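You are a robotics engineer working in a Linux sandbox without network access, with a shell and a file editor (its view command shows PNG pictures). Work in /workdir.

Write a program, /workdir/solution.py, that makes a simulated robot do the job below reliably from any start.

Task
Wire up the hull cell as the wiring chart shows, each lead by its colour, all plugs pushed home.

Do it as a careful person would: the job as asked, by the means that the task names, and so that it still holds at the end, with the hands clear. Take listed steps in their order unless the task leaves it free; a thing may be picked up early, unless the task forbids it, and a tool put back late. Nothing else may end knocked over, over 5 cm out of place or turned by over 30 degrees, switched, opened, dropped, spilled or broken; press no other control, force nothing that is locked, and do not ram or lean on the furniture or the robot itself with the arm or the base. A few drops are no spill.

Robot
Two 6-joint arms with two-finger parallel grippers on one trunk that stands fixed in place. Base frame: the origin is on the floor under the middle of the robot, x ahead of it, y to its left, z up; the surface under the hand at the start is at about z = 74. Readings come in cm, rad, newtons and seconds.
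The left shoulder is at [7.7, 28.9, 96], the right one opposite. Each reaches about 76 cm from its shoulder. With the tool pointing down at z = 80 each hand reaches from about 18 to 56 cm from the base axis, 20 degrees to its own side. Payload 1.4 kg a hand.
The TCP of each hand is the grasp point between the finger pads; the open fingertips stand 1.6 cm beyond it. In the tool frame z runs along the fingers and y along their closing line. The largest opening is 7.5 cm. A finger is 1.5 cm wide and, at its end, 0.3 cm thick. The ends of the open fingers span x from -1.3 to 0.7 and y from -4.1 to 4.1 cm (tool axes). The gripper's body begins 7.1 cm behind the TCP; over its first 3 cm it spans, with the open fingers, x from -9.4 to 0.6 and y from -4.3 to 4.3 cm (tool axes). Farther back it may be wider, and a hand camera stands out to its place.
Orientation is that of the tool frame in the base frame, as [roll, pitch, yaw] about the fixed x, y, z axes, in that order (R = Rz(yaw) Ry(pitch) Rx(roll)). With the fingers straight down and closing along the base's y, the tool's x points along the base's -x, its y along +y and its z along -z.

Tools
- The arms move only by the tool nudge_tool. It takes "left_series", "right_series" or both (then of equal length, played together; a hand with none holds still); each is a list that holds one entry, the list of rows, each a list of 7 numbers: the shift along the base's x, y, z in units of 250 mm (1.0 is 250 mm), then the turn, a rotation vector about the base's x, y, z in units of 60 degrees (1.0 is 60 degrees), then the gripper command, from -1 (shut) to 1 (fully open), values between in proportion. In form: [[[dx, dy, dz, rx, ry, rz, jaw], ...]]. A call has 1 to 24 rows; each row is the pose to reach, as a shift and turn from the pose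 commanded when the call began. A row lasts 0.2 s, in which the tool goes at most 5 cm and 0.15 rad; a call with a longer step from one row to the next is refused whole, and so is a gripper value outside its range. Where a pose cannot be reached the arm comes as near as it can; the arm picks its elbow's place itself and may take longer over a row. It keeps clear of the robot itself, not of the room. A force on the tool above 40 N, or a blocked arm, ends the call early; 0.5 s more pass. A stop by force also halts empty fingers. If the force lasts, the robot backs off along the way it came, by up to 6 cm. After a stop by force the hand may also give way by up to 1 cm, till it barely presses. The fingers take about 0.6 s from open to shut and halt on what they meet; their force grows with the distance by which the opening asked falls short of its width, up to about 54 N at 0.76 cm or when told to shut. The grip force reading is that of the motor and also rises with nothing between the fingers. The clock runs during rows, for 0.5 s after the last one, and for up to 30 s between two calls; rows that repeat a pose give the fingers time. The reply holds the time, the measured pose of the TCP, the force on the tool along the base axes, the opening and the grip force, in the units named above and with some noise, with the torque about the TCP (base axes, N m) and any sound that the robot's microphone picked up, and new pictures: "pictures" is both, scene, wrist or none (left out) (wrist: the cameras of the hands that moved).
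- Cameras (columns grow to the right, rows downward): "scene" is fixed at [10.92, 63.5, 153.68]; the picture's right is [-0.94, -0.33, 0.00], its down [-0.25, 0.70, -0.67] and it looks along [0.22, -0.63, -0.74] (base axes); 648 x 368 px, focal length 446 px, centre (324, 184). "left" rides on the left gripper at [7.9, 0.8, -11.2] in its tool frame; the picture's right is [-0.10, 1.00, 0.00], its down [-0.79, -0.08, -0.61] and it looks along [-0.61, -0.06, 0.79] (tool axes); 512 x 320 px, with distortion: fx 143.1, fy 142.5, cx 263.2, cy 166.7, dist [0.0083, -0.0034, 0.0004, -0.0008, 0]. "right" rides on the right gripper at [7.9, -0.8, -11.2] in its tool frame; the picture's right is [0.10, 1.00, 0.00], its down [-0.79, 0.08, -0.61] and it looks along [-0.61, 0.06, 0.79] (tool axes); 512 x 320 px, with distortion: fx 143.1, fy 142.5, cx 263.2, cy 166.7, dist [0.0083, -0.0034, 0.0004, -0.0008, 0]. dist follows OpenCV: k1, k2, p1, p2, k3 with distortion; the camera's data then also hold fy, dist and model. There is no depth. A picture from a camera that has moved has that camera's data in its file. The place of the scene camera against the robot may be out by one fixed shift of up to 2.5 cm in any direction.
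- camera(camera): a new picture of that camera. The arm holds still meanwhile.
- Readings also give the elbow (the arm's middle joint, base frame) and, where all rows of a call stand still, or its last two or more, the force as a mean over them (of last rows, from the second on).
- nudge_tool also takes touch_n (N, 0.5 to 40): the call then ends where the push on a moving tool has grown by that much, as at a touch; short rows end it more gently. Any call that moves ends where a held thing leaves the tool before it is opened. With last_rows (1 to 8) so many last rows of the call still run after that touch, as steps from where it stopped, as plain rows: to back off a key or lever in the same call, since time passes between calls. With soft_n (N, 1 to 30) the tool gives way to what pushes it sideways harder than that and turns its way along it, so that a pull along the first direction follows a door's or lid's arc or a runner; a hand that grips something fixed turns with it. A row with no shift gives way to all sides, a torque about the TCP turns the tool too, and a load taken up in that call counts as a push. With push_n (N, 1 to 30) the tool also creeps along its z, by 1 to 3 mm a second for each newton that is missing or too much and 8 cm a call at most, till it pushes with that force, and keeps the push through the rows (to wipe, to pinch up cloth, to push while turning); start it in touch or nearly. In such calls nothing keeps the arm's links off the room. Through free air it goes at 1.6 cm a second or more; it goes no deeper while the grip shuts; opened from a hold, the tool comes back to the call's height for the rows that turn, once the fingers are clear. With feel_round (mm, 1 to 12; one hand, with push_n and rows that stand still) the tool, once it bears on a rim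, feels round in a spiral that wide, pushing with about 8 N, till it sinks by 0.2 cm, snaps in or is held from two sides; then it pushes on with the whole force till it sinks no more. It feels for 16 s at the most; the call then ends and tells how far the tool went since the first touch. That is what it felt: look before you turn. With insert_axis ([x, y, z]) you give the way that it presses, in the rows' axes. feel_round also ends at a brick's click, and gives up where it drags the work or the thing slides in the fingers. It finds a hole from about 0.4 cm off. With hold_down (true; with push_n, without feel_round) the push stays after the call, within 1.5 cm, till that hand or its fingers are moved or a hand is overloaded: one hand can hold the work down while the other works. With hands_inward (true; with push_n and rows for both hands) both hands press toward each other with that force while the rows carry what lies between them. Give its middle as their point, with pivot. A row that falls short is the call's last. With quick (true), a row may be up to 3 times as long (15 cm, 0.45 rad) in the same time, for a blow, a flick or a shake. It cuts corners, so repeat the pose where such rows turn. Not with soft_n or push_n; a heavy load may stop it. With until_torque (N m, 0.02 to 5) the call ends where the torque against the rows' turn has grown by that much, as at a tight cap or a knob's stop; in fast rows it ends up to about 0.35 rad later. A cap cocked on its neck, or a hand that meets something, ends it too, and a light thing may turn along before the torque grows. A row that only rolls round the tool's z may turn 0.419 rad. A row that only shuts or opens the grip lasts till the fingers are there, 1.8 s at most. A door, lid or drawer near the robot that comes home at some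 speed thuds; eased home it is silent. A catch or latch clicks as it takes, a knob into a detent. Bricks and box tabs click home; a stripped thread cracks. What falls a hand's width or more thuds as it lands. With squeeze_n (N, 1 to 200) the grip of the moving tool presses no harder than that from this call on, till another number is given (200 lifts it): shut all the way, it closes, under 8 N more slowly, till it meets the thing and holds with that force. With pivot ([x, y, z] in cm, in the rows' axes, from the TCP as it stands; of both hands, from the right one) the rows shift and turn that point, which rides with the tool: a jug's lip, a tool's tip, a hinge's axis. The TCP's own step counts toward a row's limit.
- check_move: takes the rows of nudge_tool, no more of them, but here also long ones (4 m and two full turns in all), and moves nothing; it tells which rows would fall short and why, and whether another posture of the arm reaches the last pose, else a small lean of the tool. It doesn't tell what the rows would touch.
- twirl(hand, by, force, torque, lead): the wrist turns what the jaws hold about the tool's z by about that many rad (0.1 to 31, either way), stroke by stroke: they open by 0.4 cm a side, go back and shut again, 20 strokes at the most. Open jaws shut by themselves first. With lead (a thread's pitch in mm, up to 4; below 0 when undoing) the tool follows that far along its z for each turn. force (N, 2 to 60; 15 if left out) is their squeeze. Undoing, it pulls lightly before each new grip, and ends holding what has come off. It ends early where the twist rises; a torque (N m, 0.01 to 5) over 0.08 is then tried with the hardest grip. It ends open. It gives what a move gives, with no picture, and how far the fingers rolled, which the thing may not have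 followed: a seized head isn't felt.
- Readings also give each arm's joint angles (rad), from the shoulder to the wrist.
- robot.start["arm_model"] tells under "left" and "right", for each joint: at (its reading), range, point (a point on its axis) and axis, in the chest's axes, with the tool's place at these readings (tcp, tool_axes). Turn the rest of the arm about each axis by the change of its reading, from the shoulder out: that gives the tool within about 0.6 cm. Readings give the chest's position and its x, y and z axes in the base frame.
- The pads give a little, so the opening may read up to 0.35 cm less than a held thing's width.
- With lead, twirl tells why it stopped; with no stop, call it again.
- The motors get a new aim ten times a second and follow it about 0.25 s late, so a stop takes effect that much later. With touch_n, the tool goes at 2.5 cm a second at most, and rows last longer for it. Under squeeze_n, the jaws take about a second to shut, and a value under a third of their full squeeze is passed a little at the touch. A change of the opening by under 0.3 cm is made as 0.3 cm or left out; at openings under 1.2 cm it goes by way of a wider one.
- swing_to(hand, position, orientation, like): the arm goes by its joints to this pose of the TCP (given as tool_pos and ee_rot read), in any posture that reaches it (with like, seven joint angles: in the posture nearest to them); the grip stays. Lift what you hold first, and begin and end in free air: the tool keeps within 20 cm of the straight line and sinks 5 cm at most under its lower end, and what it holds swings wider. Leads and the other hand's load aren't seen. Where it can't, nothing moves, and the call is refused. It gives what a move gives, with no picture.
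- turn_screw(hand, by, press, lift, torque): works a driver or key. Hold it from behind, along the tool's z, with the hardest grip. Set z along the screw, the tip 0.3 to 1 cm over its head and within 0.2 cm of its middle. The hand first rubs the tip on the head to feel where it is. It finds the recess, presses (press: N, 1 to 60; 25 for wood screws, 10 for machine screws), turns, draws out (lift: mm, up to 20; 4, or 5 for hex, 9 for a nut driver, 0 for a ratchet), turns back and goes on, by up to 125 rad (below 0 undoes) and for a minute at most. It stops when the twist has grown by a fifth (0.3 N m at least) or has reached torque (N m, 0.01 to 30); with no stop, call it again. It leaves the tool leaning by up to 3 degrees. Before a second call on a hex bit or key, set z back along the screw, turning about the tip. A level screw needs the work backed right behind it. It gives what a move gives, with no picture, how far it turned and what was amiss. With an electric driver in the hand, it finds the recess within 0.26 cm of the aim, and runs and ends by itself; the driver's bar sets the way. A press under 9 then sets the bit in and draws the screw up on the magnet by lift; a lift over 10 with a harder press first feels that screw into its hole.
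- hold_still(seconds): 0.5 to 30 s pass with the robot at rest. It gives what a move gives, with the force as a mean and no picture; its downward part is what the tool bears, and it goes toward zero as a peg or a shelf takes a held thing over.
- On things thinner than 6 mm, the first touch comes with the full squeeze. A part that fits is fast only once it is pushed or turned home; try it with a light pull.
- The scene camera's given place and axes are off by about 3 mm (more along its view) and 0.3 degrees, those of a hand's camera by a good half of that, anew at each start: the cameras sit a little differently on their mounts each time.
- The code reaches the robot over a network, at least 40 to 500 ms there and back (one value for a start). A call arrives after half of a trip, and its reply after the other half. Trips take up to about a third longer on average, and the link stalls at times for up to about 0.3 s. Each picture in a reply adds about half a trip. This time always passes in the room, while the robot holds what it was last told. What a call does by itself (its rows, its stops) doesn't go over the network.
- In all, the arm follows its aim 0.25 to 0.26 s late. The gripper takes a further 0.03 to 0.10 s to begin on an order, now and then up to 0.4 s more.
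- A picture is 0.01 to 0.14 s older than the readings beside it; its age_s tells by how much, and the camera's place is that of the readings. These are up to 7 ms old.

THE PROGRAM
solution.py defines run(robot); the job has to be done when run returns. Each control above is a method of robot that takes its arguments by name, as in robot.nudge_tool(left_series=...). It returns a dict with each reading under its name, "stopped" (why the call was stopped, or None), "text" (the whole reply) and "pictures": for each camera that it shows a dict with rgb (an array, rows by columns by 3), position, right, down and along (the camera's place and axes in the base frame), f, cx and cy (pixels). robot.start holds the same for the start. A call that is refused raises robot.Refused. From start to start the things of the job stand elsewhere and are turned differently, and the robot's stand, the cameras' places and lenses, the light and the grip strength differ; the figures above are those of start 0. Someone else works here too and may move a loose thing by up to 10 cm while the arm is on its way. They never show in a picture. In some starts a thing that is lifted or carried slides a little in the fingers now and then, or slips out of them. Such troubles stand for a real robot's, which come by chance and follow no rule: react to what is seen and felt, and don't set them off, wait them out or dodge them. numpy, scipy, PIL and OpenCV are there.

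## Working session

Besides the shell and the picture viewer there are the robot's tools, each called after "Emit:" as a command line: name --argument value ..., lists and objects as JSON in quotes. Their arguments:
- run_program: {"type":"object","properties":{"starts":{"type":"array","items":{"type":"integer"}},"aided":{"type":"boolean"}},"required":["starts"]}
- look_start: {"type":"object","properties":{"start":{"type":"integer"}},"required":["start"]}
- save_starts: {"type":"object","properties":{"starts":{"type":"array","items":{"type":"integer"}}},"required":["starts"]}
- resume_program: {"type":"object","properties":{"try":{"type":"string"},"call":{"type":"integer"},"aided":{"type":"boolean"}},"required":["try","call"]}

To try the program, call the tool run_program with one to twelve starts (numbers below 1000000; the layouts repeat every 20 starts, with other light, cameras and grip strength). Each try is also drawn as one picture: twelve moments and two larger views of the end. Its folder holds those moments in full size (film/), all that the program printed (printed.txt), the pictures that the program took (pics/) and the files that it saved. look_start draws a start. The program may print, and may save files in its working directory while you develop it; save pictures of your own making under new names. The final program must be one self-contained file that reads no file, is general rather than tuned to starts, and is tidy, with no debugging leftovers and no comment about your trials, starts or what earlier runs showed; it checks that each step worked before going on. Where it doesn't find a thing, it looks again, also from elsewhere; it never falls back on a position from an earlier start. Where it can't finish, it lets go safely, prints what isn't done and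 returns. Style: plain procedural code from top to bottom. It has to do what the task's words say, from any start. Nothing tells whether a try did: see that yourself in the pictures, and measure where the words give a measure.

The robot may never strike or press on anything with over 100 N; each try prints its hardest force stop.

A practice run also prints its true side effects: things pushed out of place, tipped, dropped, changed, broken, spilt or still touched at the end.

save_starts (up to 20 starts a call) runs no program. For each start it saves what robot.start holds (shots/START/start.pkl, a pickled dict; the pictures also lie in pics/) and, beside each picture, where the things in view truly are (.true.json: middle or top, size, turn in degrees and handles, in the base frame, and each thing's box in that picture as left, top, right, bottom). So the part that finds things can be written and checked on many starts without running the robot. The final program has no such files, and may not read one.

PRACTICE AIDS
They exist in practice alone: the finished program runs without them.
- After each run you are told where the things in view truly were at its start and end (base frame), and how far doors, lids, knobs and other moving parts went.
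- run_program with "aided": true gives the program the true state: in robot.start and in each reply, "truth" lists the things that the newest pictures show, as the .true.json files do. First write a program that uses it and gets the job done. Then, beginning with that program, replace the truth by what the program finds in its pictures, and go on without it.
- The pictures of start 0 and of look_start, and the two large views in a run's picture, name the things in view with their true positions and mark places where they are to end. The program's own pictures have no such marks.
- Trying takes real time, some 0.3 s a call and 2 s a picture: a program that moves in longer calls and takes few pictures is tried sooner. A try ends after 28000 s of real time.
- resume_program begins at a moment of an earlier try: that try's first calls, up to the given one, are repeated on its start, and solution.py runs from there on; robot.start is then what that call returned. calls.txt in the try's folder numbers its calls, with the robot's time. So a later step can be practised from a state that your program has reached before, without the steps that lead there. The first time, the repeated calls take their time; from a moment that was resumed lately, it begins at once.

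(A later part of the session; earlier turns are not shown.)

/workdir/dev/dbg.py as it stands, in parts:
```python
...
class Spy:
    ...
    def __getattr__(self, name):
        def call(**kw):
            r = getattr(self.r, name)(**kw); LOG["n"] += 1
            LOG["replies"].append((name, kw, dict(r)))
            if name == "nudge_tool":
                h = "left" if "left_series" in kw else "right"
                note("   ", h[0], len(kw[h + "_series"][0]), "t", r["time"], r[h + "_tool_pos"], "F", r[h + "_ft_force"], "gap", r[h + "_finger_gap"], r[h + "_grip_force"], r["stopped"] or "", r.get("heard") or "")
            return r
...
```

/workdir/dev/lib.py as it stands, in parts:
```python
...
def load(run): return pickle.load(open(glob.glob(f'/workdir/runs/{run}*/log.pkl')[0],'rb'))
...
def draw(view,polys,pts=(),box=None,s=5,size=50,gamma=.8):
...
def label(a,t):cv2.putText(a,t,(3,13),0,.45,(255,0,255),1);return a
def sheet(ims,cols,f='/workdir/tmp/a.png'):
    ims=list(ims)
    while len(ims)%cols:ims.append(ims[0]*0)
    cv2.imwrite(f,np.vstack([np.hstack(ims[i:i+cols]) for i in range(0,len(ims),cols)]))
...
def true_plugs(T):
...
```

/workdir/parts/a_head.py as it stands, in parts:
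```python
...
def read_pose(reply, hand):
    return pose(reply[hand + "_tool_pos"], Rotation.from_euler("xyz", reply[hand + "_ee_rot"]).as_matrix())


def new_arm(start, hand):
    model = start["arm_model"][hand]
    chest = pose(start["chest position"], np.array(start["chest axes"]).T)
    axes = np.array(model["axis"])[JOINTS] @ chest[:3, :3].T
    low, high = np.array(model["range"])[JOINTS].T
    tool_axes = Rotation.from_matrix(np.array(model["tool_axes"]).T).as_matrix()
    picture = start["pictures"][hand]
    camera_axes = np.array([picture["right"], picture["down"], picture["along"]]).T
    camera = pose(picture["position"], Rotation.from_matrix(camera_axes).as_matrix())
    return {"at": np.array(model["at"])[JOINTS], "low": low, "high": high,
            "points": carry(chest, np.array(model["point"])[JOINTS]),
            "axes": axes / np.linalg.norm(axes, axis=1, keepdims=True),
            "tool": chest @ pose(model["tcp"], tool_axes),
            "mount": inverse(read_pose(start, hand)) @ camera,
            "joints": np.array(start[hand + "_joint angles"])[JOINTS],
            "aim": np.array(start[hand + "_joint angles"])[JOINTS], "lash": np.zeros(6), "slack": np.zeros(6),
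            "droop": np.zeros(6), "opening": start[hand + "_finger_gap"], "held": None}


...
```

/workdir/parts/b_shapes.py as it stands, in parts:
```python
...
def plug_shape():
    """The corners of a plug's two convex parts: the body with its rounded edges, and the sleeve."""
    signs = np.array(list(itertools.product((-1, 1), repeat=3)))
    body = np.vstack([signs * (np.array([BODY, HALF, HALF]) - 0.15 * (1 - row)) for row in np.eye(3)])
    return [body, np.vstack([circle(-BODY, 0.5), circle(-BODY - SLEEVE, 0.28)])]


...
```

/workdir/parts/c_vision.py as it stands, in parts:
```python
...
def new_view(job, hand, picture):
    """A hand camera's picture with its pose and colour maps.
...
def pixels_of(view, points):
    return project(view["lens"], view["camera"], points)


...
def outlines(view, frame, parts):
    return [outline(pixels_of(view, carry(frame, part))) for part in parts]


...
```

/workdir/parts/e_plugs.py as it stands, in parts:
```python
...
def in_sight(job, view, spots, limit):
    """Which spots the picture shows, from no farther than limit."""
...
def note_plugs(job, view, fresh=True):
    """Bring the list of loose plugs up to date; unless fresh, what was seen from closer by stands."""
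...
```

View /workdir/runs/024_start14/film.png

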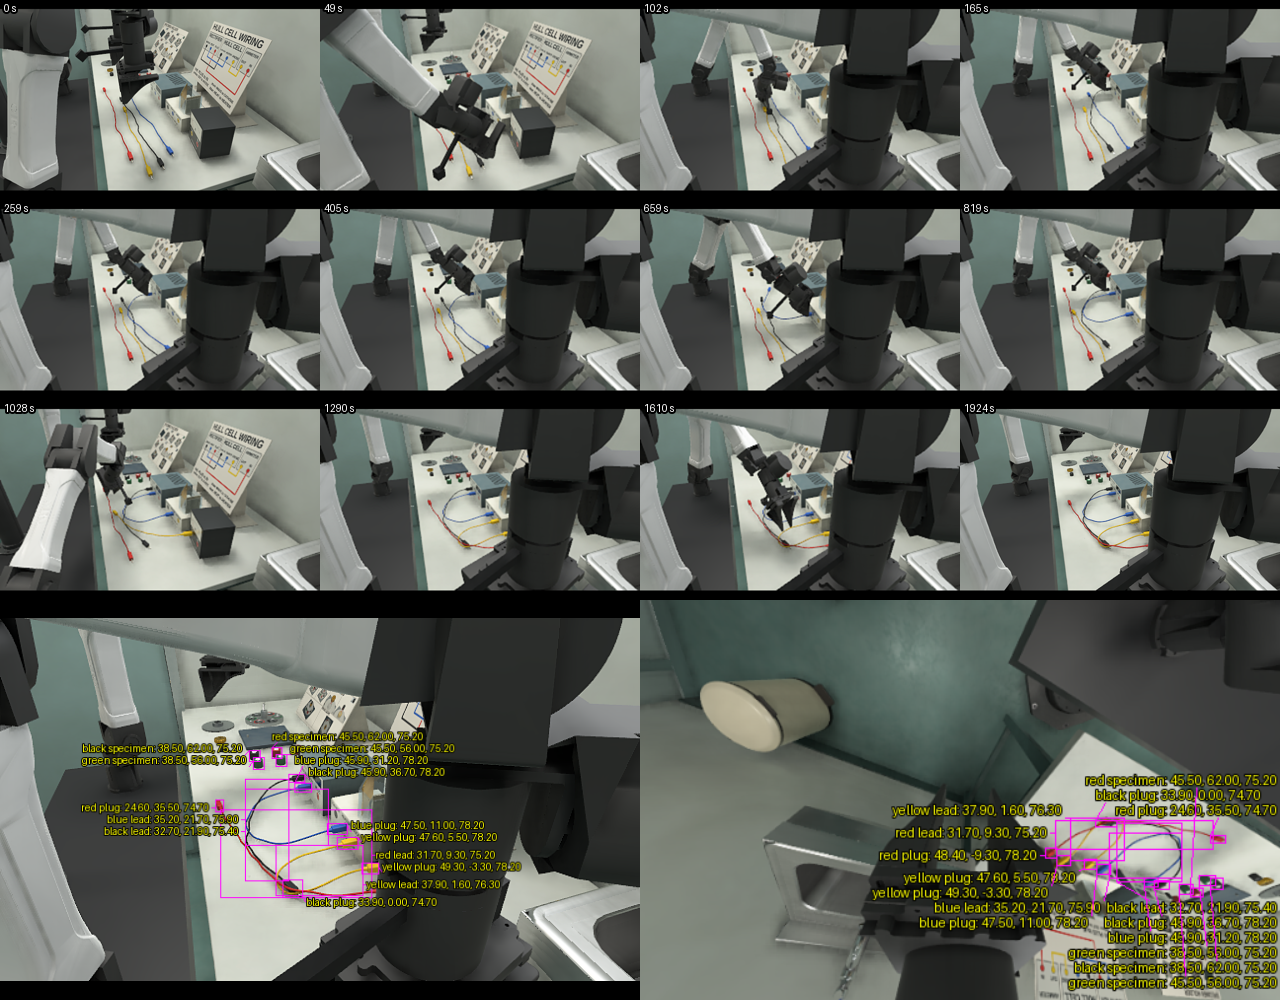

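```bash
cd /workdir && grep -F '] *' runs/024_start6/notes.txt | cut -c1-150 | head -100; grep -E '^\[22[0-8]\]' runs/024_start14/notes.txt | grep -v absorb | cut -c1-330
```

```text
[31] * devices [ 48.51   9.37   0.16  52.14 -11.05   0.06  52.26 -29.07   0.15]
[31] * search 0
[44] * STEP blue [42.98  9.26] 88 right HEAT skew/tilt/lean [0, 46, 0]   clutter 0.06 cost -10.44
[50] * TROUBLE the arm was stopped: stopped in row 3 (right hand): the force on the tool passed its limit at 40 N (the readings are from after the sto
[51] * STEP black [ 37.46 -22.44] -85 left CATHODE skew/tilt/lean [0, 46, 0]   clutter 0.00 cost -8.97
[62] * TROUBLE the arm was stopped: stopped in row 17 (left hand): the force on the tool passed its limit at 40 N (the readings are from after the sto
[63] * STEP blue [ 44.2  -38.32] -91 right HEATER skew/tilt/lean [0, 46, 0]   clutter 0.00 cost -10.86
[72] * gripped [-0.02 -0.17 -0.24] 1.29 50.00
[76] * held 0.59 [ 0.01 -0.18 -0.34] [-0.11  2.21  0.52]
[80] * held 0.82 [-0.02  0.01 -0.05] [ 0.25 -0.83  0.06]
[80] * lined up ['MINUS', 'HEAT', 'PLUS', 'CATHODE', 'HEATER', 'ANODE', 'OUT', 'IN']
[96] * entered 5 [-0.63 -0.11 -0.08] [-0.08 -0.2   0.02]
[100] * snap 17 [ 0.64 -0.3  -0.12]
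[103] * STEP blue [42.71  9.95] 92 right HEAT skew/tilt/lean [-12, 46, 0]   clutter 0.31 cost -12.03
[105] * STEP black [ 36.97 -22.75] -87 right CATHODE skew/tilt/lean [12, 46, 0]   clutter 0.04 cost -8.68
[113] * gripped [-0.05 -0.01 -0.35] 1.32 50.60
[117] * held 0.36 [-0.03 -0.   -0.24] [ 0.5   2.39 -0.49]
[120] * held 0.33 [-0.01 -0.    0.01] [ 0.42  0.29 -0.29]
[120] * lined up ['MINUS', 'HEAT', 'PLUS', 'CATHODE', 'ANODE', 'OUT', 'IN']
[131] * entered 2 [-0.76 -0.23 -0.11] [-0.34 -0.1   0.05]
[138] * snap 23 [ 0.47 -0.37 -0.25]
[141] * STEP black [34.58 24.35] 93 right MINUS skew/tilt/lean [0, 46, 0]   clutter 0.00 cost -14.50
[143] * STEP black [ 35.36 -56.31] -103 right MINUS skew/tilt/lean [0, 46, 0]   clutter 1 cost -10.17
[148] * STEP black [37.47 43.37] -92 left MINUS skew/tilt/lean [25, 46, 0]   clutter 1 cost -9.44
[151] * STEP black [34.39 23.91] 72 left MINUS skew/tilt/lean [0, 46, 0]   clutter 0.00 cost -15.00
[154] * STEP blue [44.67 19.48] 41 left HEAT skew/tilt/lean [0, 46, -15]   clutter 0.00 cost -13.50
[156] * STEP blue [44.69 19.02] 41 left HEAT skew/tilt/lean [0, 46, -15]   clutter 1 cost -9.50
[165] * gripped [-0.44  0.19 -0.24] 1.29 49.40
[169] * held 0.72 [-0.01 -0.31 -0.09] [ 0.53  2.97 -0.58]
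[172] * held 0.86 [0.01 0.01 0.03] [-0.14 -1.34 -0.67]
[172] * lined up ['MINUS', 'HEAT', 'PLUS', 'ANODE']
[178] * entered 1 [-1.63  0.07  0.31] [-1.15  0.09  0.27]
[183] * snap 19 [-0.02  0.29  0.02]
[186] * STEP black [35.15 24.64] 72 left MINUS skew/tilt/lean [0, 46, 0]   clutter 0.00 cost -15.00
[188] * STEP black [37.59 35.67] -85 left MINUS skew/tilt/lean [12, 46, 0]   clutter 1 cost -9.85
[191] * STEP black [34.37 23.8 ] 70 left MINUS skew/tilt/lean [0, 46, 0]   clutter 0.00 cost -15.00
[194] * STEP black [34.92 24.07] 70 left MINUS skew/tilt/lean [-12, 46, 0]   clutter 0.52 cost -12.47
[196] * STEP black [35.06 24.36] 71 left MINUS skew/tilt/lean [0, 46, 0]   clutter 1 cost -10.45
[203] * gripped [-0.22  0.06 -0.25] 1.29 50.70
[207] * held 0.35 [-0.02 -0.   -0.1 ] [0.4  6.82 0.44]
[210] * held 0.30 [-0.01  0.    0.  ] [ 0.36 -0.05  0.29]
[210] * lined up ['MINUS', 'PLUS']
[219] * entered 2 [-1.32  0.35  0.  ] [-0.76  0.35  0.11]
[225] * snap 21 [ 0.02  0.47 -0.02]
[228] * STEP yellow [30.62 11.4 ] 89 right ANODE skew/tilt/lean [0, 46, 0]   clutter 0.00 cost -7.54
[232] * STEP yellow [ 29.67 -28.12] -90 right OUT skew/tilt/lean [25, 46, 0]   clutter 0.00 cost -6.56
[243] * gripped [-0.1   0.03 -0.38] 1.29 50.00
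[247] * held 0.69 [ 0.   -0.13 -0.28] [ 0.57  1.23 -0.91]
[250] * held 0.70 [ 0.03 -0.09 -0.01] [-0.11 -2.93  0.39]
[250] * lined up ['PLUS', 'ANODE', 'OUT', 'IN']
[281] * entered 12 [-1.09 -0.13  0.21] [-0.6  -0.22  0.4 ]
[289] * snap 26 [ 0.1  -0.15 -0.01]
[292] * STEP yellow [30.83 11.46] 84 right ANODE skew/tilt/lean [12, 46, 0]   clutter 0.35 cost -13.39
[294] * search 0
[296] * STEP yellow [29.09  0.47] 100 right ANODE skew/tilt/lean [0, 46, 0]   clutter 1 cost -11.00
[304] * gripped [-0.25 -0.2  -0.41] 1.35 50.10
[306] * TROUBLE the arm was stopped: stopped in row 16 (right hand): the force on the tool passed its limit at 58 N (the readings are from after the s
[313] * STEP yellow [29.25  2.07] 109 right ANODE skew/tilt/lean [-12, 46, 0]   clutter 0.53 cost -11.16
[315] * STEP yellow [29.17  1.99] 109 left ('shift', array([34.9 , -1.73])) skew/tilt/lean [0, 0, 0] back high clutter 0.28 cost -9.79
[324] * gripped [-0.26  0.29 -0.34] 1.29 50.30
[332] * STEP yellow [34.67 -1.81] 76 right ANODE skew/tilt/lean [0, 46, 0]   clutter 0.00 cost -13.50
[342] * gripped [-0.09 -0.23 -0.37] 1.32 49.80
[346] * held 0.63 [-0.04 -0.18 -0.17] [ 0.56 -9.2  -0.9 ]
[349] * held 0.56 [-0.03 -0.01  0.07] [ 0.09 -3.02 -1.25]
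[349] * lined up ['PLUS', 'ANODE', 'IN']
[384] * held 0.71 [-0.09 -0.01 -0.33] [-0.45 15.13 -0.24]
[387] * held 0.88 [-0.01  0.01  0.01] [-0.28 -0.59  0.62]
[387] * lined up ['PLUS', 'ANODE', 'IN']
[423] * held 0.70 [-0.01 -0.02  0.03] [ 0.67 -1.45  0.28]
[426] * held 0.83 [-0.02  0.01 -0.04] [-0.48  2.26 -0.44]
[426] * lined up ['PLUS', 'ANODE', 'IN']
[458] * TROUBLE the plug won't go in
[466] * STEP yellow [35.28 -1.25] 77 right ANODE skew/tilt/lean [0, 46, 0]   clutter 0.00 cost -12.00
[473] * TROUBLE the arm was stopped: stopped in row 14 (right hand): the force on the tool passed its limit at 40 N (the readings are from after the s
[474] * STEP yellow [35.31 -1.32] 77 left ('shift', array([39.07, -5.02])) skew/tilt/lean [0, 0, 0] back  clutter 0.07 cost -11.23
[483] * gripped [-0.22  0.32 -0.44] 1.32 49.60
[491] * STEP yellow [38.49 -4.28] 54 right ANODE skew/tilt/lean [0, 46, 0]   clutter 0.00 cost -12.00
[495] * STEP yellow [39.32 -4.1 ] 56 left ('shift', array([ 34.83, -12.34])) skew/tilt/lean [0, 0, 0]   clutter 0.05 cost -11.22
[499] * STEP yellow [39.29 -4.02] 55 left ('shift', array([34.83, -4.26])) skew/tilt/lean [0, 0, 0]  high clutter 0.30 cost -9.70
[506] * gripped [-0.15  0.11 -0.15] 1.32 49.90
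[514] * STEP yellow [35.34 -4.29] 60 left ('shift', array([ 34.85, -12.55])) skew/tilt/lean [0, 0, 0]  high clutter 0.22 cost -10.01
[521] * gripped [ 0.1  -0.01  0.01] 1.32 50.00
[529] * STEP yellow [ 35.53 -12.52] 45 right ANODE skew/tilt/lean [-12, 46, 0]   clutter 0.21 cost -10.93
[537] * TROUBLE the arm was stopped: stopped in row 12 (right hand): the force on the tool passed its limit at 40 N (the readings are from after the s
[538] * STEP yellow [ 35.81 -12.57] 46 left ('shift', array([30.79, -8.79])) skew/tilt/lean [0, 0, 0]   clutter 0.00 cost -11.50
[542] * STEP yellow [ 35.66 -12.5 ] 45 left ('shift', array([30.79, -8.71])) skew/tilt/lean [0, 0, 0]  high clutter 0.26 cost -9.85
[549] * gripped [-0.65  0.55 -1.29] 0.00 37.90
[550] * TROUBLE the fingers didn't shut on the plug alone
[551] * STEP yellow [ 35.65 -12.55] 46 right ('shift', array([30.79, -8.77])) skew/tilt/lean [0, 0, 0]  high clutter 0.26 cost -9.84
[560] * gripped [-0.13  0.13 -0.01] 1.32 50.20
[568] * STEP yellow [31.5  -8.59] 56 right ANODE skew/tilt/lean [0, 46, 0]   clutter 0.02 cost -11.90
[574] * TROUBLE the arm was stopped: stopped in row 12 (right hand): the force on the tool passed its limit at 40 N (the readings are from after the s
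[575] * STEP yellow [31.73 -8.26] 56 left ('shift', array([ 34.83, -12.51])) skew/tilt/lean [0, 0, 0]   clutter 0.00 cost -11.49
[579] * STEP yellow [31.62 -8.41] 56 left ('shift', array([ 34.83, -12.66])) skew/tilt/lean [0, 0, 0]  high clutter 0.23 cost -9.99
[586] * TROUBLE the hand didn't get there
[587] * STEP yellow [31.59 -8.41] 56 right ('shift', array([ 34.83, -12.66])) skew/tilt/lean [0, 0, 0]  high clutter 0.24 cost -9.92
[596] * gripped [-0.24 -0.07 -0.21] 1.29 49.80
[604] * STEP yellow [ 34.96 -12.54] 49 right ('shift', array([30.8 , -8.77])) skew/tilt/lean [0, 0, 0]   clutter 0.04 cost -11.34
[611] * gripped [-0.3  -0.08 -0.35] 1.29 49.70
[619] * STEP yellow [30.74 -8.68] 66 right ('shift', array([ 34.88, -12.96])) skew/tilt/lean [0, 0, 0]   clutter 0.06 cost -11.27
[220] plug black [38.5  55.75 74.7 ] 1.06 0.64 0.71 [38.43 56.4  74.84] -63.23 33.51
[220] plug black [31.  36.  74.7] 0.92 0.72 0.05 [30.84 36.61 74.66] -85.58 17.19
[220] plug black [17.5  36.25 74.7 ] 0.68 0.32 0.90 [17.63 37.01 74.68] -92.27 25.10
[220] plug black [17.75 44.5  74.7 ] 0.65 None None None None None
[220] plug blue [35.5 41.5 74.7] 1.16 0.85 0.57 [35.41 40.91 74.71] 94.03 20.03
[220] plug red [23.  51.5 74.7] 1.06 0.76 0.67 [23.   51.42 74.75] 93.38 31.25
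[220] mark step
[220] * STEP black [ 36.  -10.6] -84 left CATHODE skew/tilt/lean [0, 46, 0]   clutter 0.00 cost -10.84
[221]     l 24 t 553.00 [35.31, 0.49, 84.51] F [-4.5, 5.1, 1.1] gap 3.19 0.00  
[222]     l 9 t 555.40 [35.36, -11.92, 84.54] F [-4.2, 4.4, 0.8] gap 3.19 0.00  
[222] lag left [  3.8   17.11 -20.02  18.18 -11.07 -12.13]
[223] plug black [ 37.  -10.   74.7] 1.00 0.96 0.35 [36.87 -9.67 74.6 ] -69.07 16.46
[223] plug black [ 31.5  -23.75  74.7 ] 0.70 0.49 0.35 [ 31.62 -24.01  74.73] 177.40 28.70
[223] plug black [ 37.5 -23.5  74.7] 0.70 0.55 0.44 [ 37.53 -23.97  74.69] 0.56 28.76
[223] plug black [ 30.75 -29.    74.7 ] 0.38 None None None None None
[223] plug black [ 13.  -15.   74.7] 0.71 0.33 0.99 [ 12.91 -15.22  74.75] 39.11 30.05
[223] plug yellow [ 31.  -13.   74.7] 1.18 0.86 0.67 [ 31.02 -12.77  74.58] -89.02 19.09
[224]     l 6 t 557.90 [36.56, -7.76, 77.36] F [0.9, -0.4, 2.5] gap 3.19 0.10  
[224] lag left [ -1.78  10.32  11.32 -11.31   4.33   8.92]
[225]     l 15 t 561.50 [35.98, -7.69, 77.23] F [0.7, -2.1, -0.8] gap 3.19 0.20  
[225] settle left [ 0.07 -0.31  0.19] [  0.64   0.89 -10.03   2.77   1.82   1.51]
[226] close (np.float64(0.8125), array([-0.07,  0.04,  0.14]), array([36.89, -9.58, 74.74]), array([0.14, 0.01, 0.06, 0.02, 0.01, 0.01]))
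[227]     l 20 t 564.80 [36.0, -8.08, 75.88] F [-2.0, 2.0, 3.0] gap 3.19 0.00 stopped in row 13 (left hand): the force on the tool passed its limit at 40 N (the readings are from after the stop); the commanded pose is now the measured one 
[227] * TROUBLE the arm was stopped: stopped in row 13 (left hand): the force on the tool passed its limit at 40 N (the readings are from after the stop); the commanded pose is now the measured one
[228]     l 6 t 566.60 [35.92, -7.99, 83.72] F [1.6, -0.9, -3.0] gap 3.19 0.10  
[228] lag left [ -3.05 -21.38 -10.4   17.69  -0.65  -0.37]
[228] mark step
[228] * STEP black [38.43 56.4 ] -63 left CATHODE skew/tilt/lean [12, 46, 0]   clutter 0.08 cost -10.08
```

```bash
cd /workdir && cat > dev/u1.py <<'E'
from lib import *
import sys
for run,calls in (('024_start14',[227]),('024_start6',[50,62,306,473,537,574])):
    L=load(run)
    for c in calls:
        name,kw,r=L[c];h='left' if 'left_series' in kw else 'right'
        R=np.array(kw[h+'_series'][0]);p0=np.array(L[c-1][2][h+'_tool_pos'])
        print(run,c,h,'from',p0,'to',r[h+'_tool_pos'],'rot',r[h+'_ee_rot'],'j',r[h+'_joint angles'])
        print('  z',R[:,2]*25)
        print('  ',r['text'][:420].replace('\n',' | '))
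E
cd dev && python u1.py; cd ..; grep -E '^\[(4[4-9]|50|5[5-9]|6[0-2])\]' runs/024_start6/notes.txt | grep -v -e absorb -e ' plug ' | cut -c1-200
```

```text
[44] mark step
[44] * STEP blue [42.98  9.26] 88 right HEAT skew/tilt/lean [0, 46, 0]   clutter 0.06 cost -10.44
[45]     l 9 t 80.10 [26.77, 44.07, 100.43] F [3.4, 1.6, -1.6] gap 7.50 0.20  
[45] lag left [ -4.09  -3.57 -28.59  16.48   3.62  -7.79]
[46]     r 24 t 85.50 [40.24, 0.66, 88.31] F [-7.0, -4.4, 0.2] gap 3.21 0.10  
[47]     r 7 t 87.50 [43.31, 11.86, 85.39] F [-5.4, -4.6, 0.2] gap 3.21 0.10  
[47] lag right [  0.38  17.42 -13.11   2.52 -12.38  -8.72]
[49]     r 5 t 89.70 [43.77, 9.03, 78.04] F [-0.4, 0.7, 1.9] gap 3.21 0.10  
[49] lag right [ -3.48  18.27  -5.03   4.51 -11.89  -7.14]
[50]     r 16 t 90.70 [43.17, 8.79, 76.63] F [-0.9, -0.7, 1.9] gap 3.21 0.10 stopped in row 3 (right hand): the force on the tool passed its limit at 40 N (the readings are from after the stop); the c
[50] * TROUBLE the arm was stopped: stopped in row 3 (right hand): the force on the tool passed its limit at 40 N (the readings are from after the stop); the commanded pose is now the measured one
[55]     l 13 t 108.50 [37.64, -24.02, 84.01] F [-2.6, 4.2, 0.6] gap 3.24 0.10  
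[55] lag left [  1.79  -2.32   1.22   5.23  -2.39 -10.93]
[57]     l 5 t 110.70 [37.95, -21.55, 77.55] F [1.2, 0.0, 2.4] gap 3.24 0.10  
[57] lag left [ -5.25  -7.89  37.76 -20.18   1.63  -8.98]
[58]     l 16 t 114.50 [37.6, -21.26, 76.99] F [-0.7, 1.6, -0.1] gap 3.24 0.00  
[58] settle left [ 0.17 -0.    0.78] [  0.45 -15.52  12.   -12.67   6.28   1.  ]
[59]     l 16 t 118.30 [37.56, -21.06, 77.15] F [-1.0, 0.9, -0.1] gap 3.24 0.10  
[59] settle left [ 0.17 -0.24  0.63] [  0.48 -20.82   9.36 -11.67   7.39   0.52]
[60]     l 16 t 122.10 [37.82, -21.55, 77.76] F [0.9, -3.5, -0.9] gap 3.24 0.10  
[60] settle left [-0.22  0.18  0.04] [ -1.02 -25.37  12.    -8.86   5.61  -0.55]
[61] close (np.float64(0.803030303030303), array([-0.05,  0.03,  0.16]), array([ 37.  , -22.7 ,  74.93]), array([0.16, 0.01, 0.05, 0.02, 0.01, 0.01]))
[62]     l 22 t 126.10 [37.82, -21.7, 76.49] F [0.1, -0.6, 1.5] gap 3.24 0.10 stopped in row 17 (left hand): the force on the tool passed its limit at 40 N (the readings are from after the stop); the 
[62] * TROUBLE the arm was stopped: stopped in row 17 (left hand): the force on the tool passed its limit at 40 N (the readings are from after the stop); the commanded pose is now the measured oneTraceback (most recent call last):
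  File "/workdir/dev/u1.py", line 7, in <module>
    R=np.array(kw[h+'_series'][0]);p0=np.array(L[c-1][2][h+'_tool_pos'])
                                               ~~~~~~~~~^^^^^^^^^^^^^^^
KeyError: 'left_tool_pos'
```

```bash
cd /workdir/dev && cat > u1.py <<'E'
from lib import *
import sys
for run,calls in (('024_start14',[227]),('024_start6',[50,62,306,473,537,574])):
    L=load(run)
    for c in calls:
        name,kw,r=L[c];h='left' if 'left_series' in kw else 'right'
        k=c-1
        while h+'_tool_pos' not in L[k][2]:k-=1
        R=np.array(kw[h+'_series'][0]);p0=np.array(L[k][2][h+'_tool_pos'])
        print(run,c,h,'from',p0,'to',r[h+'_tool_pos'],'rot',r[h+'_ee_rot'],'j',r[h+'_joint angles'])
        print('  z',R[:,2]*25)
        print('  ',r['text'][:250].replace('\n',' | '))
E
python u1.py; ls ../runs/024_start6/pics | head -40 | tr '\n' ' '
```

```text
024_start14 227 left from [35.98 -7.69 77.23] to [36.0, -8.08, 75.88] rot [-3.084, 0.815, 1.993] j [0.826, 0.724, 0.0, 2.004, -0.361, 1.281, -0.229]
  z [-2.58 -0.35  2.   -0.42 -2.72 -0.74  1.34 -0.8  -2.86  0.69 -3.    0.04 -3.14 -0.61 -3.08 -0.88 -2.83 -1.14 -1.93 -1.93]
   time: 564.8 | left_tool_pos: [36.0, -8.08, 75.88] | left_ee_rot: [-3.084, 0.815, 1.993] | left_ft_force: [-2.0, 2.0, 3.0] | left_moment: [-0.02, 0.0, 0.01] | left_finger_gap: 3.19 | left_grip_force: 0.0 | left_joint angles: [0.826, 0.724, 0.0, 2.004, -0.361, 1.281
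024_start6 50 right from [43.77  9.03 78.04] to [43.17, 8.79, 76.63] rot [-3.072, 0.819, -1.473] j [0.675, 0.909, 0.0, 1.532, 0.11, 0.962, -0.773]
  z [-2.44  0.17  2.91  0.56 -1.7   0.54  2.86  0.84 -1.12  2.44 -0.73  2.02 -0.33  1.6   0.73  0.73]
   time: 90.7 | left_tool_pos: [26.83, 44.09, 100.47] | left_ee_rot: [3.119, -0.003, 2.821] | left_ft_force: [0.6, 0.5, -0.5] | left_moment: [0.01, -0.04, 0.01] | left_finger_gap: 7.5 | left_grip_force: 0.1 | left_joint angles: [-0.459, 0.021, 0.0, 1.707, 1.4, 1.59, 
024_start6 62 left from [ 37.82 -21.55  77.76] to [37.82, -21.7, 76.49] rot [3.123, 0.829, 1.637] j [0.942, 1.08, 0.0, 1.229, 0.079, 1.185, -0.4]
  z [-3.12 -0.36  2.5  -0.4  -3.19 -0.74  1.8  -0.78 -3.27 -1.12  1.1  -1.15 -3.35  0.4  -3.42 -0.3  -3.3  -0.62 -3.   -0.94 -1.9  -1.9 ]
   time: 126.1 | left_tool_pos: [37.82, -21.7, 76.49] | left_ee_rot: [3.123, 0.829, 1.637] | left_ft_force: [0.1, -0.6, 1.5] | left_moment: [-0.01, -0.04, -0.06] | left_finger_gap: 3.24 | left_grip_force: 0.1 | left_joint angles: [0.942, 1.08, 0.0, 1.229, 0.079, 1.18
024_start6 306 right from [30.62  0.91 83.47] to [40.97, -8.36, 84.06] rot [2.984, 0.958, -2.728] j [0.52, 0.258, 0.0, 2.48, -0.562, 1.501, 0.061]
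  z [-0.08 -0.11 -0.14 -0.17 -0.21 -0.24 -0.28 -0.32 -0.37 -0.39 -1.47 -1.17 -1.53 -1.6  -1.66 -1.73 -1.8  -1.8 ]
   time: 828.5 | left_tool_pos: [27.08, 44.29, 100.24] | left_ee_rot: [3.121, -0.011, 2.819] | left_ft_force: [-0.7, 0.3, -0.1] | left_moment: [0.02, -0.01, -0.01] | left_finger_gap: 3.0 | left_grip_force: 0.1 | left_joint angles: [-0.459, 0.038, 0.0, 1.7, 1.396, 1.5
024_start6 473 right from [35.52 -2.21 77.77] to [35.96, -2.01, 76.56] rot [-3.053, 0.855, -1.719] j [0.604, 0.555, 0.0, 2.327, -0.466, 1.061, -0.581]
  z [-2.27 -0.37  1.66 -0.46 -2.47 -0.78  1.01 -0.88 -2.67  0.35 -2.87 -0.3  -3.07 -0.94 -3.07 -1.17 -2.85 -1.4  -2.08 -2.08]
   time: 1288.2 | left_tool_pos: [27.0, 43.97, 100.38] | left_ee_rot: [3.134, 0.0, 2.824] | left_ft_force: [-0.2, -0.9, 0.9] | left_moment: [0.0, -0.03, -0.01] | left_finger_gap: 3.51 | left_grip_force: 0.1 | left_joint angles: [-0.461, 0.033, 0.0, 1.696, 1.407, 1.57
024_start6 537 right from [ 35.14 -13.21  77.62] to [35.28, -12.87, 76.59] rot [-3.114, 0.88, -2.545] j [0.52, 0.431, 0.0, 2.744, -0.913, 1.539, -0.049]
  z [-1.93 -0.34  1.37 -0.44 -2.14  0.77 -2.34  0.18 -2.55 -0.41 -2.76 -1.   -2.77 -1.19 -2.59 -1.38 -1.95 -1.95]
   time: 1441.9 | left_tool_pos: [27.58, 43.81, 100.41] | left_ee_rot: [3.129, 0.026, 2.822] | left_ft_force: [0.4, -0.2, 0.5] | left_moment: [0.01, 0.01, 0.0] | left_finger_gap: 3.51 | left_grip_force: 0.0 | left_joint angles: [-0.456, 0.03, 0.0, 1.695, 1.389, 1.56,
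024_start6 574 right from [31.32 -8.75 77.95] to [31.35, -8.77, 76.57] rot [-3.087, 0.854, -2.105] j [0.597, 0.4, 0.0, 2.737, -0.815, 1.295, -0.295]
  z [-1.98 -0.38  1.34 -0.51 -2.23 -0.82  0.68 -2.49  0.03 -2.75 -0.62 -3.01 -1.26 -3.05 -1.46 -2.87 -1.65 -2.22 -2.22]
   time: 1527.7 | left_tool_pos: [27.31, 44.2, 100.6] | left_ee_rot: [3.102, 0.007, 2.829] | left_ft_force: [-0.2, -0.5, 0.0] | left_moment: [0.03, 0.03, 0.01] | left_finger_gap: 3.21 | left_grip_force: 0.1 | left_joint angles: [-0.454, 0.024, 0.0, 1.698, 1.388, 1.59
000_left.json 000_left.png 000_right.json 000_right.png 000_scene.json 000_scene.png 004_left.json 004_left.png 006_left.json 006_left.png 009_left.json 009_left.png 011_left.json 011_left.png 014_left.json 014_left.png 016_left.json 016_left.png 019_left.json 019_left.png 025_right.json 025_right.png 027_right.json 027_right.png 030_right.json 030_right.png 032_right.json 032_right.png 035_right.json 035_right.png 037_right.json 037_right.png 040_right.json 040_right.png 042_right.json 042_right.png 045_right.json 045_right.png 047_right.json 047_right.png 
```

```bash
cd /workdir && grep -l feel_round runs/*/solution.py dev/*.py; grep -h -o 'feel_round[^)]*)' runs/*/solution.py | sort | uniq -c; for r in $(grep -l feel_round runs/*/solution.py); do d=$(dirname $r); echo == $d; grep -i -h 'felt\|feel' $d/printed.txt | cut -c1-300 | head -4; done
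```

```text
(no output)
```

```bash
cd /workdir && grep -E '^\[(34[4-9]|35[0-9]|36[0-9]|37[0-5])\]' runs/024_start14/notes.txt | grep -v -e absorb -e ' plug ' | cut -c1-150
```

```text
[344] mark step
[344] * STEP yellow [ 31.3  -12.84] -89 left OUT skew/tilt/lean [0, 46, 0]   clutter 0.00 cost -7.72
[345]     l 6 t 918.40 [30.81, -13.7, 84.29] F [-5.0, 6.5, -0.1] gap 3.19 0.00  
[345] lag left [  3.69  14.66 -18.34  10.69   7.48   7.95]
[347]     l 5 t 920.30 [31.01, -10.55, 77.31] F [0.2, -1.4, 3.2] gap 3.19 0.10  
[347] lag left [ -9.12  12.02  -0.36  -1.44 -13.48  -3.88]
[348]     l 15 t 923.90 [31.24, -11.03, 77.64] F [1.8, -3.8, -1.2] gap 3.19 0.00  
[348] settle left [-0.18  0.39 -0.16] [ 0.84 -1.68 -0.84 -0.62  0.81  3.02]
[349] close (np.float64(0.8823529411764706), array([0.05, 0.06, 0.15]), array([ 31.3 , -12.59,  74.86]), array([0.16, 0.01, 0.05, 0.02, 0.01, 0.01]))
[350]     l 20 t 928.80 [31.16, -11.1, 75.95] F [-2.6, 3.7, 3.5] gap 3.19 0.80  
[351]     l 3 t 930.20 [31.17, -11.09, 75.95] F [-1.4, 1.8, 2.4] gap 1.30 58.20  
[351] * gripped [ 0.14  0.47 -0.24] 1.30 58.20
[352]     l 5 t 931.80 [30.92, -10.77, 82.45] F [0.1, -0.4, -3.8] gap 1.30 57.90  
[352] lag left [ -0.55 -20.63 -18.25  16.98   2.04  -3.23]
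[352] mark picked
[353]     l 16 t 935.80 [40.74, -1.85, 81.42] F [-3.3, 3.4, 0.4] gap 1.32 58.10  
[353] lag left [ -6.11  11.98 -11.98   4.13   6.15   3.57]
[354]     l 3 t 937.00 [40.87, -2.23, 77.95] F [-0.4, -0.2, 2.8] gap 1.32 57.80  
[354] lag left [-5.14  9.53  3.73 -6.99 -2.25 -5.29]
[355] * held 0.84 [-0.02 -0.26 -0.26] [-0.    0.48 -0.51]
[356]     l 4 t 938.70 [44.45, -2.4, 76.34] F [-4.9, 3.5, 1.9] gap 1.32 58.20  
[356] lag left [ -7.08  11.39 -25.95  13.5   -3.54 -11.98]
[357]     l 15 t 942.30 [44.64, -2.83, 76.48] F [0.9, -1.2, -2.2] gap 1.32 58.20  
[357] settle left [ 0.31 -0.05  0.57] [-0.55 -7.09 -3.68  0.99  4.55  0.56]
[358]     l 15 t 945.90 [45.03, -2.76, 77.08] F [0.9, -0.7, -0.6] gap 1.30 57.90  
[358] settle left [ 0.08  0.04 -0.02] [ 1.1  -5.66 -6.31  3.98  6.84  3.79]
[359] * held 0.83 [-0.    0.01 -0.01] [ 0.51 -0.98  0.1 ]
[359] * lined up ['CATHODE', 'ANODE', 'OUT', 'IN']
[360]     l 15 t 949.70 [45.23, -2.83, 79.04] F [-0.1, 1.2, -0.2] gap 1.30 57.70  
[360] settle left [ 0.16 -0.01  0.07] [ 1.43 -5.66 -6.83  0.92  6.79  3.25]
[361]     l 15 t 953.30 [46.07, -3.0, 79.62] F [-1.9, 2.1, 1.0] gap 1.30 57.50  
[362]     l 15 t 957.00 [46.39, -3.04, 79.15] F [0.4, -1.3, -0.1] gap 1.30 58.30  
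[363]     l 12 t 960.00 [46.76, -2.9, 79.36] F [-5.7, 2.3, -1.8] gap 1.30 57.30  
[363] rub [0. 0.] [ 0.05 -0.33] [-1.   -0.05  0.06] [-0.65  0.15  0.22]
[364]     l 15 t 963.60 [46.55, -2.99, 79.14] F [0.1, -1.5, 0.7] gap 1.30 58.10  
[365]     l 12 t 966.60 [47.26, -2.87, 79.36] F [-4.7, 1.9, -3.4] gap 1.30 58.30  
[365] rub [ 0.1 -0.1] [ 0.13 -0.42] [-0.7   0.31  0.04] [-0.15  0.19  0.22]
[365] * entered 1 [-0.7   0.31  0.04] [-0.15  0.19  0.22]
[366]     l 10 t 969.20 [47.43, -2.82, 79.4] F [-7.7, 0.9, -0.8] gap 1.30 58.20  
[366] push 11 [-0.01  0.25  0.18]
[367]     l 10 t 971.80 [47.55, -2.81, 79.37] F [-7.2, -1.0, 1.0] gap 1.30 58.20  
[367] push 13 [0.08 0.26 0.15]
[368]     l 10 t 974.60 [47.57, -2.78, 79.37] F [-7.2, -3.3, 2.0] gap 1.30 57.70  
[368] push 15 [0.11 0.31 0.15]
[369]     l 10 t 977.20 [47.65, -2.79, 79.3] F [-12.9, 1.6, 4.4] gap 1.30 58.00  
[369] push 17 [0.18 0.32 0.07]
[370]     l 10 t 979.90 [47.74, -2.75, 79.29] F [-12.5, -0.4, 7.7] gap 1.30 58.40  
[370] push 19 [0.27 0.39 0.05]
[371]     l 10 t 982.50 [47.8, -2.73, 79.21] F [-13.0, -3.4, 9.8] gap 1.30 57.60  
[371] push 21 [ 0.33  0.49 -0.03]
[372]     l 10 t 985.10 [48.16, -2.75, 79.14] F [-16.2, 2.8, 10.4] gap 1.30 58.00  snap
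[372] push 23 [ 0.68  0.48 -0.07]
[372] * snap 23 [ 0.68  0.48 -0.07]
[373]     l 11 t 987.90 [47.8, -3.05, 79.18] F [1.0, 0.1, -1.1] gap 1.30 57.80  
[374]     l 3 t 989.30 [47.78, -3.01, 79.17] F [-0.3, -0.1, -1.0] gap 2.99 0.10  
[375]     l 4 t 990.70 [44.55, -2.81, 83.92] F [3.3, -3.5, -1.9] gap 2.99 0.00  
[375] lag left [  0.34 -18.31   3.58  14.55  12.12   3.79]
[375] mark step
[375] * STEP yellow [30.45 26.02] 90 right ANODE skew/tilt/lean [-12, 46, 0]   clutter 0.39 cost -13.20
```

```bash
cd /workdir && ls runs/*/solution.py | wc -l; grep -l -i 'feel_round\|push_n' runs/*/calls.txt runs/*/solution.py dev/*.py; grep -h -i 'push_n' runs/*/solution.py | cut -c1-250 | sort | uniq | head; head -c 600 runs/024_start14/calls.txt; cat runs/024_start14/printed.txt
```

```text
27
runs/012_start1/solution.py
            nudge(job, hand, [np.zeros(6)] * 12, push_n=f, insert_axis=axis.tolist())
1 5.0 s nudge_tool
2 7.6 s nudge_tool
3 7.7 s camera
4 11.1 s nudge_tool
5 11.2 s camera
6 13.4 s nudge_tool
7 13.5 s camera
8 16.4 s nudge_tool
9 16.5 s camera
10 19.3 s nudge_tool
11 19.4 s camera
12 22.4 s nudge_tool
13 22.5 s camera
14 25.5 s nudge_tool
15 25.6 s camera
16 31.2 s nudge_tool
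17 33.2 s nudge_tool
18 37.4 s nudge_tool
19 37.5 s camera
20 40.7 s nudge_tool
21 40.8 s camera
22 43.0 s nudge_tool
23 43.1 s camera
24 46.1 s nudge_tool
25 46.2 s camera
26 48.9 s nudge_tool
27 49.0 s camera
28 52.2 s nudge_tool
29 52.3 s camera
30 55.4 s nudge_tool
31 55.5 s camera
32 59.8 s nudge_t[535] plugged 6 steps 40 cpu 664 ['the socket is not to be seen', "the plug won't go in", 'the arm was stopped: stopped']
```

```bash
cd /workdir && grep -E ' (rub|push|\* entered|\* snap|\* lined)' runs/024_start14/notes.txt | cut -c1-100 | sed -n 1,75p
```

```text
[60] * lined up ['MINUS', 'HEAT', 'PLUS', 'CATHODE', 'HEATER', 'ANODE', 'OUT']
[67] rub [0. 0.] [0.02 0.51] [-2.28 -0.09  0.21] [-2.18 -0.15  0.14]
[69] rub [ 0.05 -0.05] [0.1  0.35] [-2.31  0.06 -0.11] [-2.18  0.01 -0.18]
[71] rub [-0.2  -0.05] [-0.05  0.39] [-2.3  -0.06 -0.  ] [-2.15 -0.14 -0.26]
[73] rub [0.25 0.05] [0.14 0.42] [-2.07  0.17  0.27] [-1.62  0.12  0.41]
[73] * entered 3 [-2.07  0.17  0.27] [-1.62  0.12  0.41]
[74] push 11 [-1.18  0.12  0.46]
[75] push 13 [-1.17  0.13  0.37]
[76] push 15 [-1.05  0.07  0.19]
[77] push 17 [-0.97 -0.09  0.14]
[78] push 19 [-1.    0.05 -0.02]
[79] push 21 [-1.    0.11 -0.07]
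[80] push 23 [-0.99  0.12 -0.15]
[81] push 26 [-0.94  0.   -0.15]
[82] push 29 [-0.87  0.08 -0.09]
[92] * lined up ['HEAT', 'PLUS', 'CATHODE', 'HEATER', 'ANODE', 'OUT']
[116] * lined up ['MINUS', 'HEAT', 'PLUS', 'CATHODE', 'HEATER', 'ANODE', 'OUT', 'IN']
[120] rub [0. 0.] [-0.   -0.09] [-1.46  0.21 -0.12] [-1.3   0.03  0.03]
[122] rub [-0.05  0.  ] [-0.16 -0.01] [-1.46  0.13 -0.29] [-1.33 -0.06 -0.23]
[124] rub [-0.05  0.05] [-0.27  0.19] [-1.4  -0.14  0.45] [-1.09 -0.26  0.44]
[126] rub [-0.05  0.05] [-0.21 -0.05] [-1.15 -0.05  0.26] [-0.82 -0.18  0.4 ]
[128] rub [-0.05  0.  ] [-0.21 -0.2 ] [-0.95 -0.1   0.23] [-0.78 -0.2   0.38]
[130] rub [-0.1  -0.05] [-0.21 -0.37] [-0.92 -0.08  0.09] [-0.6  -0.21  0.28]
[132] rub [-0.1  -0.15] [-0.22 -0.52] [-0.56 -0.08  0.1 ] [-0.32  0.04  0.26]
[134] rub [-0.1  -0.15] [-0.23 -0.6 ] [-0.42 -0.03 -0.1 ] [-0.23 -0.13  0.08]
[136] rub [0.2 0.1] [-0.09 -0.48] [-0.39 -0.15 -0.04] [-0.28 -0.1   0.08]
[138] rub [0.2 0.1] [ 0.11 -0.39] [-0.36 -0.09 -0.03] [-0.24  0.06  0.11]
[140] rub [0.25 0.1 ] [ 0.32 -0.32] [-0.42 -0.05 -0.06] [-0.25 -0.06  0.12]
[142] rub [0.25 0.1 ] [ 0.5  -0.22] [-0.41 -0.01 -0.04] [-0.26 -0.04  0.11]
[144] rub [0.25 0.15] [ 0.6  -0.11] [-0.46 -0.   -0.05] [-0.29  0.09  0.08]
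[146] rub [0.25 0.15] [0.6  0.01] [-0.5   0.02  0.01] [-0.38 -0.    0.09]
[153] * lined up ['MINUS', 'HEAT', 'PLUS', 'CATHODE', 'HEATER', 'ANODE', 'OUT', 'IN']
[157] rub [0. 0.] [-0.08 -0.1 ] [-1.44  0.25 -0.1 ] [-1.32  0.28 -0.14]
[159] rub [-0.05  0.  ] [-0.26 -0.04] [-1.18  0.21  0.03] [-0.84  0.08  0.2 ]
[161] rub [-0.1  0. ] [-0.45 -0.05] [-1.06  0.21  0.03] [-0.8   0.18  0.2 ]
[163] rub [-0.1  0. ] [-0.6  -0.07] [-1.02  0.11  0.05] [-0.8   0.11  0.19]
[165] rub [-0.15 -0.05] [-0.6  -0.13] [-0.92  0.13  0.03] [-0.74  0.13  0.16]
[167] rub [-0.15 -0.05] [-0.6  -0.18] [-0.78  0.1   0.02] [-0.42  0.03  0.16]
[169] rub [-0.2  0. ] [-0.6  -0.19] [-0.55  0.08  0.04] [-0.35  0.09  0.16]
[171] rub [-0.2  -0.05] [-0.6  -0.25] [-0.47  0.11 -0.03] [-0.28  0.14  0.19]
[173] rub [-0.2  -0.05] [-0.6  -0.26] [-0.41  0.12  0.  ] [-0.27  0.05  0.18]
[175] rub [-0.2  -0.05] [-0.6  -0.29] [-0.4   0.12  0.01] [-0.23  0.01  0.17]
[177] rub [-0.2 -0.1] [-0.6  -0.36] [-0.37  0.1  -0.03] [-0.21  0.05  0.14]
[179] rub [-0.25  0.  ] [-0.6  -0.34] [-0.36  0.08 -0.02] [-0.23  0.14  0.17]
[181] rub [-0.25  0.  ] [-0.6  -0.33] [-0.37  0.1  -0.01] [-0.21  0.08  0.13]
[183] rub [-0.25  0.  ] [-0.6  -0.32] [-0.34  0.14 -0.02] [-0.19 -0.04  0.14]
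[192] * lined up ['MINUS', 'HEAT', 'PLUS', 'CATHODE', 'HEATER', 'ANODE', 'OUT', 'IN']
[196] rub [0. 0.] [ 0.01 -0.07] [-1.35  0.08 -0.36] [-1.26  0.09 -0.43]
[198] rub [0. 0.] [-0.04  0.15] [-1.23  0.04  0.07] [-0.73  0.13  0.09]
[198] * entered 1 [-1.23  0.04  0.07] [-0.73  0.13  0.09]
[199] push 11 [-0.25 -0.01  0.1 ]
[200] push 13 [-0.21  0.03  0.08]
[201] push 15 [-0.18  0.03  0.07]
[202] push 17 [-0.16  0.1   0.07]
[203] push 19 [-0.08  0.1   0.04]
[204] push 21 [-0.08  0.1  -0.  ]
[205] push 23 [-0.01  0.1  -0.02]
[206] push 26 [ 0.07  0.07 -0.04]
[207] push 29 [ 0.09  0.07 -0.03]
[246] * lined up ['MINUS', 'HEAT', 'PLUS', 'CATHODE', 'HEATER', 'ANODE', 'OUT', 'IN']
[252] rub [0. 0.] [ 0.07 -0.21] [-0.87 -0.12 -0.03] [-0.51  0.01  0.1 ]
[254] rub [0.1  0.05] [ 0.2  -0.16] [-0.76  0.02 -0.01] [-0.54 -0.    0.08]
[256] rub [0.05 0.2 ] [ 0.22 -0.04] [-0.81  0.04  0.03] [-0.52 -0.02  0.09]
[258] rub [ 0.15 -0.2 ] [ 0.29 -0.18] [-0.57  0.17 -0.03] [-0.06  0.03  0.14]
[258] * entered 3 [-0.57  0.17 -0.03] [-0.06  0.03  0.14]
[259] push 11 [0.12 0.07 0.1 ]
[260] push 13 [0.24 0.06 0.05]
[261] push 15 [0.3  0.12 0.07]
[262] push 17 [0.33 0.15 0.01]
[263] push 19 [ 0.69  0.18 -0.01]
[263] * snap 19 [ 0.69  0.18 -0.01]
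[284] * lined up ['MINUS', 'HEAT', 'PLUS', 'CATHODE', 'OUT']
[288] rub [0. 0.] [-0.1   0.02] [-1.06 -0.09  0.01] [-0.78  0.09  0.14]
[290] rub [0.15 0.  ] [0.05 0.01] [-0.95 -0.08 -0.01] [-0.53  0.07  0.15]
[290] * entered 1 [-0.95 -0.08 -0.01] [-0.53  0.07  0.15]
```

```bash
cd /workdir/dev && cat > views.py <<'E'
from lib import *
import time
def views(run):
    out=[]
    for v in pickle.load(open(glob.glob(f'/workdir/runs/{run}*/views.pkl')[0],'rb')):
        job=v['job'];w=new_view(job,v['hand'],v['lens']);w.update({k:v[k] for k in v});w['run']=run;yield w
def loose_truth(v):
    return [(c,p,d) for c,p,d in true_plugs(v['truth'] or []) if p[2]<77]
E
cat > u2.py <<'E'
from views import *
for run in ('024_start14','024_start6'):
    V=list(views(run));print(run,len(V))
    v=V[20];print([ (t['name'],t.get('centre')) for t in v['truth']]);print([t for t in v['truth'] if 'lead' in t['name'] or 'plug' in t['name']][:3])
E
python u2.py | cut -c1-1500; ls -la ../runs/024_start14/*.pkl
```

```text
024_start14 112
[('red lead', [25.4, 23.2, 74.3]), ('red plug', [23.4, 50.9, 74.7]), ('red plug', [27.2, -4.4, 74.7]), ('yellow lead', [31.0, 7.0, 74.3]), ('yellow plug', [30.6, 26.7, 74.7]), ('yellow plug', [31.6, -12.7, 74.7]), ('black lead', [33.5, 13.2, 74.3]), ('black plug', [30.7, 36.7, 74.7]), ('black plug', [36.1, -10.4, 74.7]), ('blue lead', [38.1, 17.3, 74.3]), ('blue plug', [35.3, 40.8, 74.7]), ('blue plug', [41.0, -6.3, 74.7]), ('green specimen', [38.5, 56.0, 75.2]), ('green specimen', [45.5, 56.0, 75.2]), ('black specimen', [38.5, 62.0, 75.2]), ('rectifier', [55.3, 31.3, 79.1])]
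[{'name': 'red lead', 'centre': [25.4, 23.2, 74.3], 'corners': [[27.0, -1.7, 74.7], [27.0, -1.7, 74.7], [23.6, 48.2, 74.7], [23.6, 48.2, 74.7]], 'top_z': 74.7}, {'name': 'red plug', 'centre': [23.4, 50.9, 74.7], 'size': [1.4, 1.4, 5.8], 'yaw': 68.0, 'tilt': 90, 'foot_top_z': [74.0, 75.4]}, {'name': 'red plug', 'centre': [27.2, -4.4, 74.7], 'size': [1.4, 1.4, 5.8], 'yaw': 102.0, 'tilt': 90, 'foot_top_z': [74.0, 75.4]}]
024_start6 163
[('red lead', [27.2, -9.8, 74.3]), ('red plug', [28.2, 17.9, 74.7]), ('red plug', [26.1, -37.5, 74.7]), ('yellow lead', [31.2, -8.0, 74.3]), ('yellow plug', [31.6, 11.7, 74.7]), ('yellow plug', [31.0, -27.7, 74.7]), ('black lead', [37.0, 1.2, 74.3]), ('black plug', [35.2, 24.8, 74.7]), ('black plug', [38.5, -22.5, 74.7]), ('blue lead', [44.5, -13.6, 74.3]), ('blue plug', [43.5, 10.1, 74.7]), ('blue plug', [45.7, -37.3, 74.7]), ('rectifier', [57.1, 11.4, 79.1]), ('thread guard', [30.0, 51.5, 75.0]), ('hull cell', [59.1, -10.0, 81.1]), ('green specimen', [45.5, 36.0, 75.2])]
[{'name': 'red lead', 'centre': [27.2, -9.8, 74.3], 'corners': [[26.2, -34.8, 74.7], [28.1, 15.2, 74.7], [28.1, 15.2, 74.7], [26.2, -34.8, 74.7]], 'top_z': 74.7}, {'name': 'red plug', 'centre': [28.2, 17.9, 74.7], 'size': [1.4, 1.4, 5.8], 'yaw': 62.0, 'tilt': 90, 'foot_top_z': [74.0, 75.4]}, {'name': 'red plug', 'centre': [26.1, -37.5, 74.7], 'size': [1.4, 1.4, 5.8], 'yaw': 96.0, 'tilt': 90, 'foot_top_z': [74.0, 75.4]}]
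-rw-r--r-- 1 agent agent  4170857 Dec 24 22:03 ../runs/024_start14/log.pkl
-rw-r--r-- 1 agent agent   717625 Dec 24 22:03 ../runs/024_start14/marks.pkl
-rw-r--r-- 1 agent agent 56788000 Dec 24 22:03 ../runs/024_start14/views.pkl
```

```bash
cd /workdir/dev && cat > u3.py <<'E'
from views import *
import collections,lib
S=collections.Counter();miss=[];fp=[];t0=time.time();n=0
def det(v):
    job=v['job'];job['loose']=[];note_plugs(job,v);return job['loose']
for run in sys.argv[1:]:
    for v in views(run):
        job=v['job']
        if len(job['found'])<3 or v['n']<=31 or job['arms'][v['hand']]['held'] or v['tool'][2,3]<80:continue
        found=det(v);T=loose_truth(v);n+=1
        for c,p,d in T:
            r=np.linalg.norm(p-v['camera'][:3,3])
            if not in_sight(job,v,p[None],34)[0]:continue
            f=[q for q in found if q['colour']==c and np.linalg.norm(q['pose'][:2,3]-p[:2])<1.5+r/20]
            S[c,'near' if r<24 else 'far',bool(f)]+=1
            if not f:miss.append((v,c,p,r))
        for q in found:
            if not any(c==q['colour'] and np.linalg.norm(q['pose'][:2,3]-p[:2])<1.5+q['range']/20 for c,p,d in T):fp.append((v,q['colour'],q['pose'][:3,3],q['range'],q['pose']));S[q['colour'],'fp']+=1
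print(sorted(S.items()),n,(time.time()-t0)/n)
def pic(v,c,p,r,f=None):
    px=pixels_of(v,p).astype(int)
    return label(draw(v,outlines(v,f,plug_shape()) if f is not None else [],[px],box=(px[0]-32,px[1]-24,px[0]+32,px[1]+24),s=3),'%s %d %s r%d'%(v['run'][9:],v['n'],c,r))
def thin(L):
    out=[]
    for m in L:
        if sum(o[0]['run']==m[0]['run'] and o[1]==m[1] and np.linalg.norm(o[2]-m[2])<2 and (o[3]<24)==(m[3]<24) for o in out)<2:out.append(m)
    return out
if miss:sheet([pic(*m) for m in thin(sorted(miss,key=lambda m:m[3]))[:42]],7,'/workdir/tmp/a.png')
if fp:sheet([pic(*m) for m in thin(fp)[:42]],7,'/workdir/tmp/b.png')
E
python u3.py 024_start14 024_start6
```

```text
[(('black', 'far', False), 1), (('black', 'far', True), 34), (('black', 'fp'), 19), (('black', 'near', False), 24), (('black', 'near', True), 14), (('blue', 'far', False), 3), (('blue', 'far', True), 8), (('blue', 'near', True), 13), (('red', 'far', False), 4), (('red', 'far', True), 19), (('red', 'fp'), 2), (('red', 'near', False), 1), (('red', 'near', True), 10), (('yellow', 'far', True), 20), (('yellow', 'near', True), 75)] 161 0.26229798275491467
```

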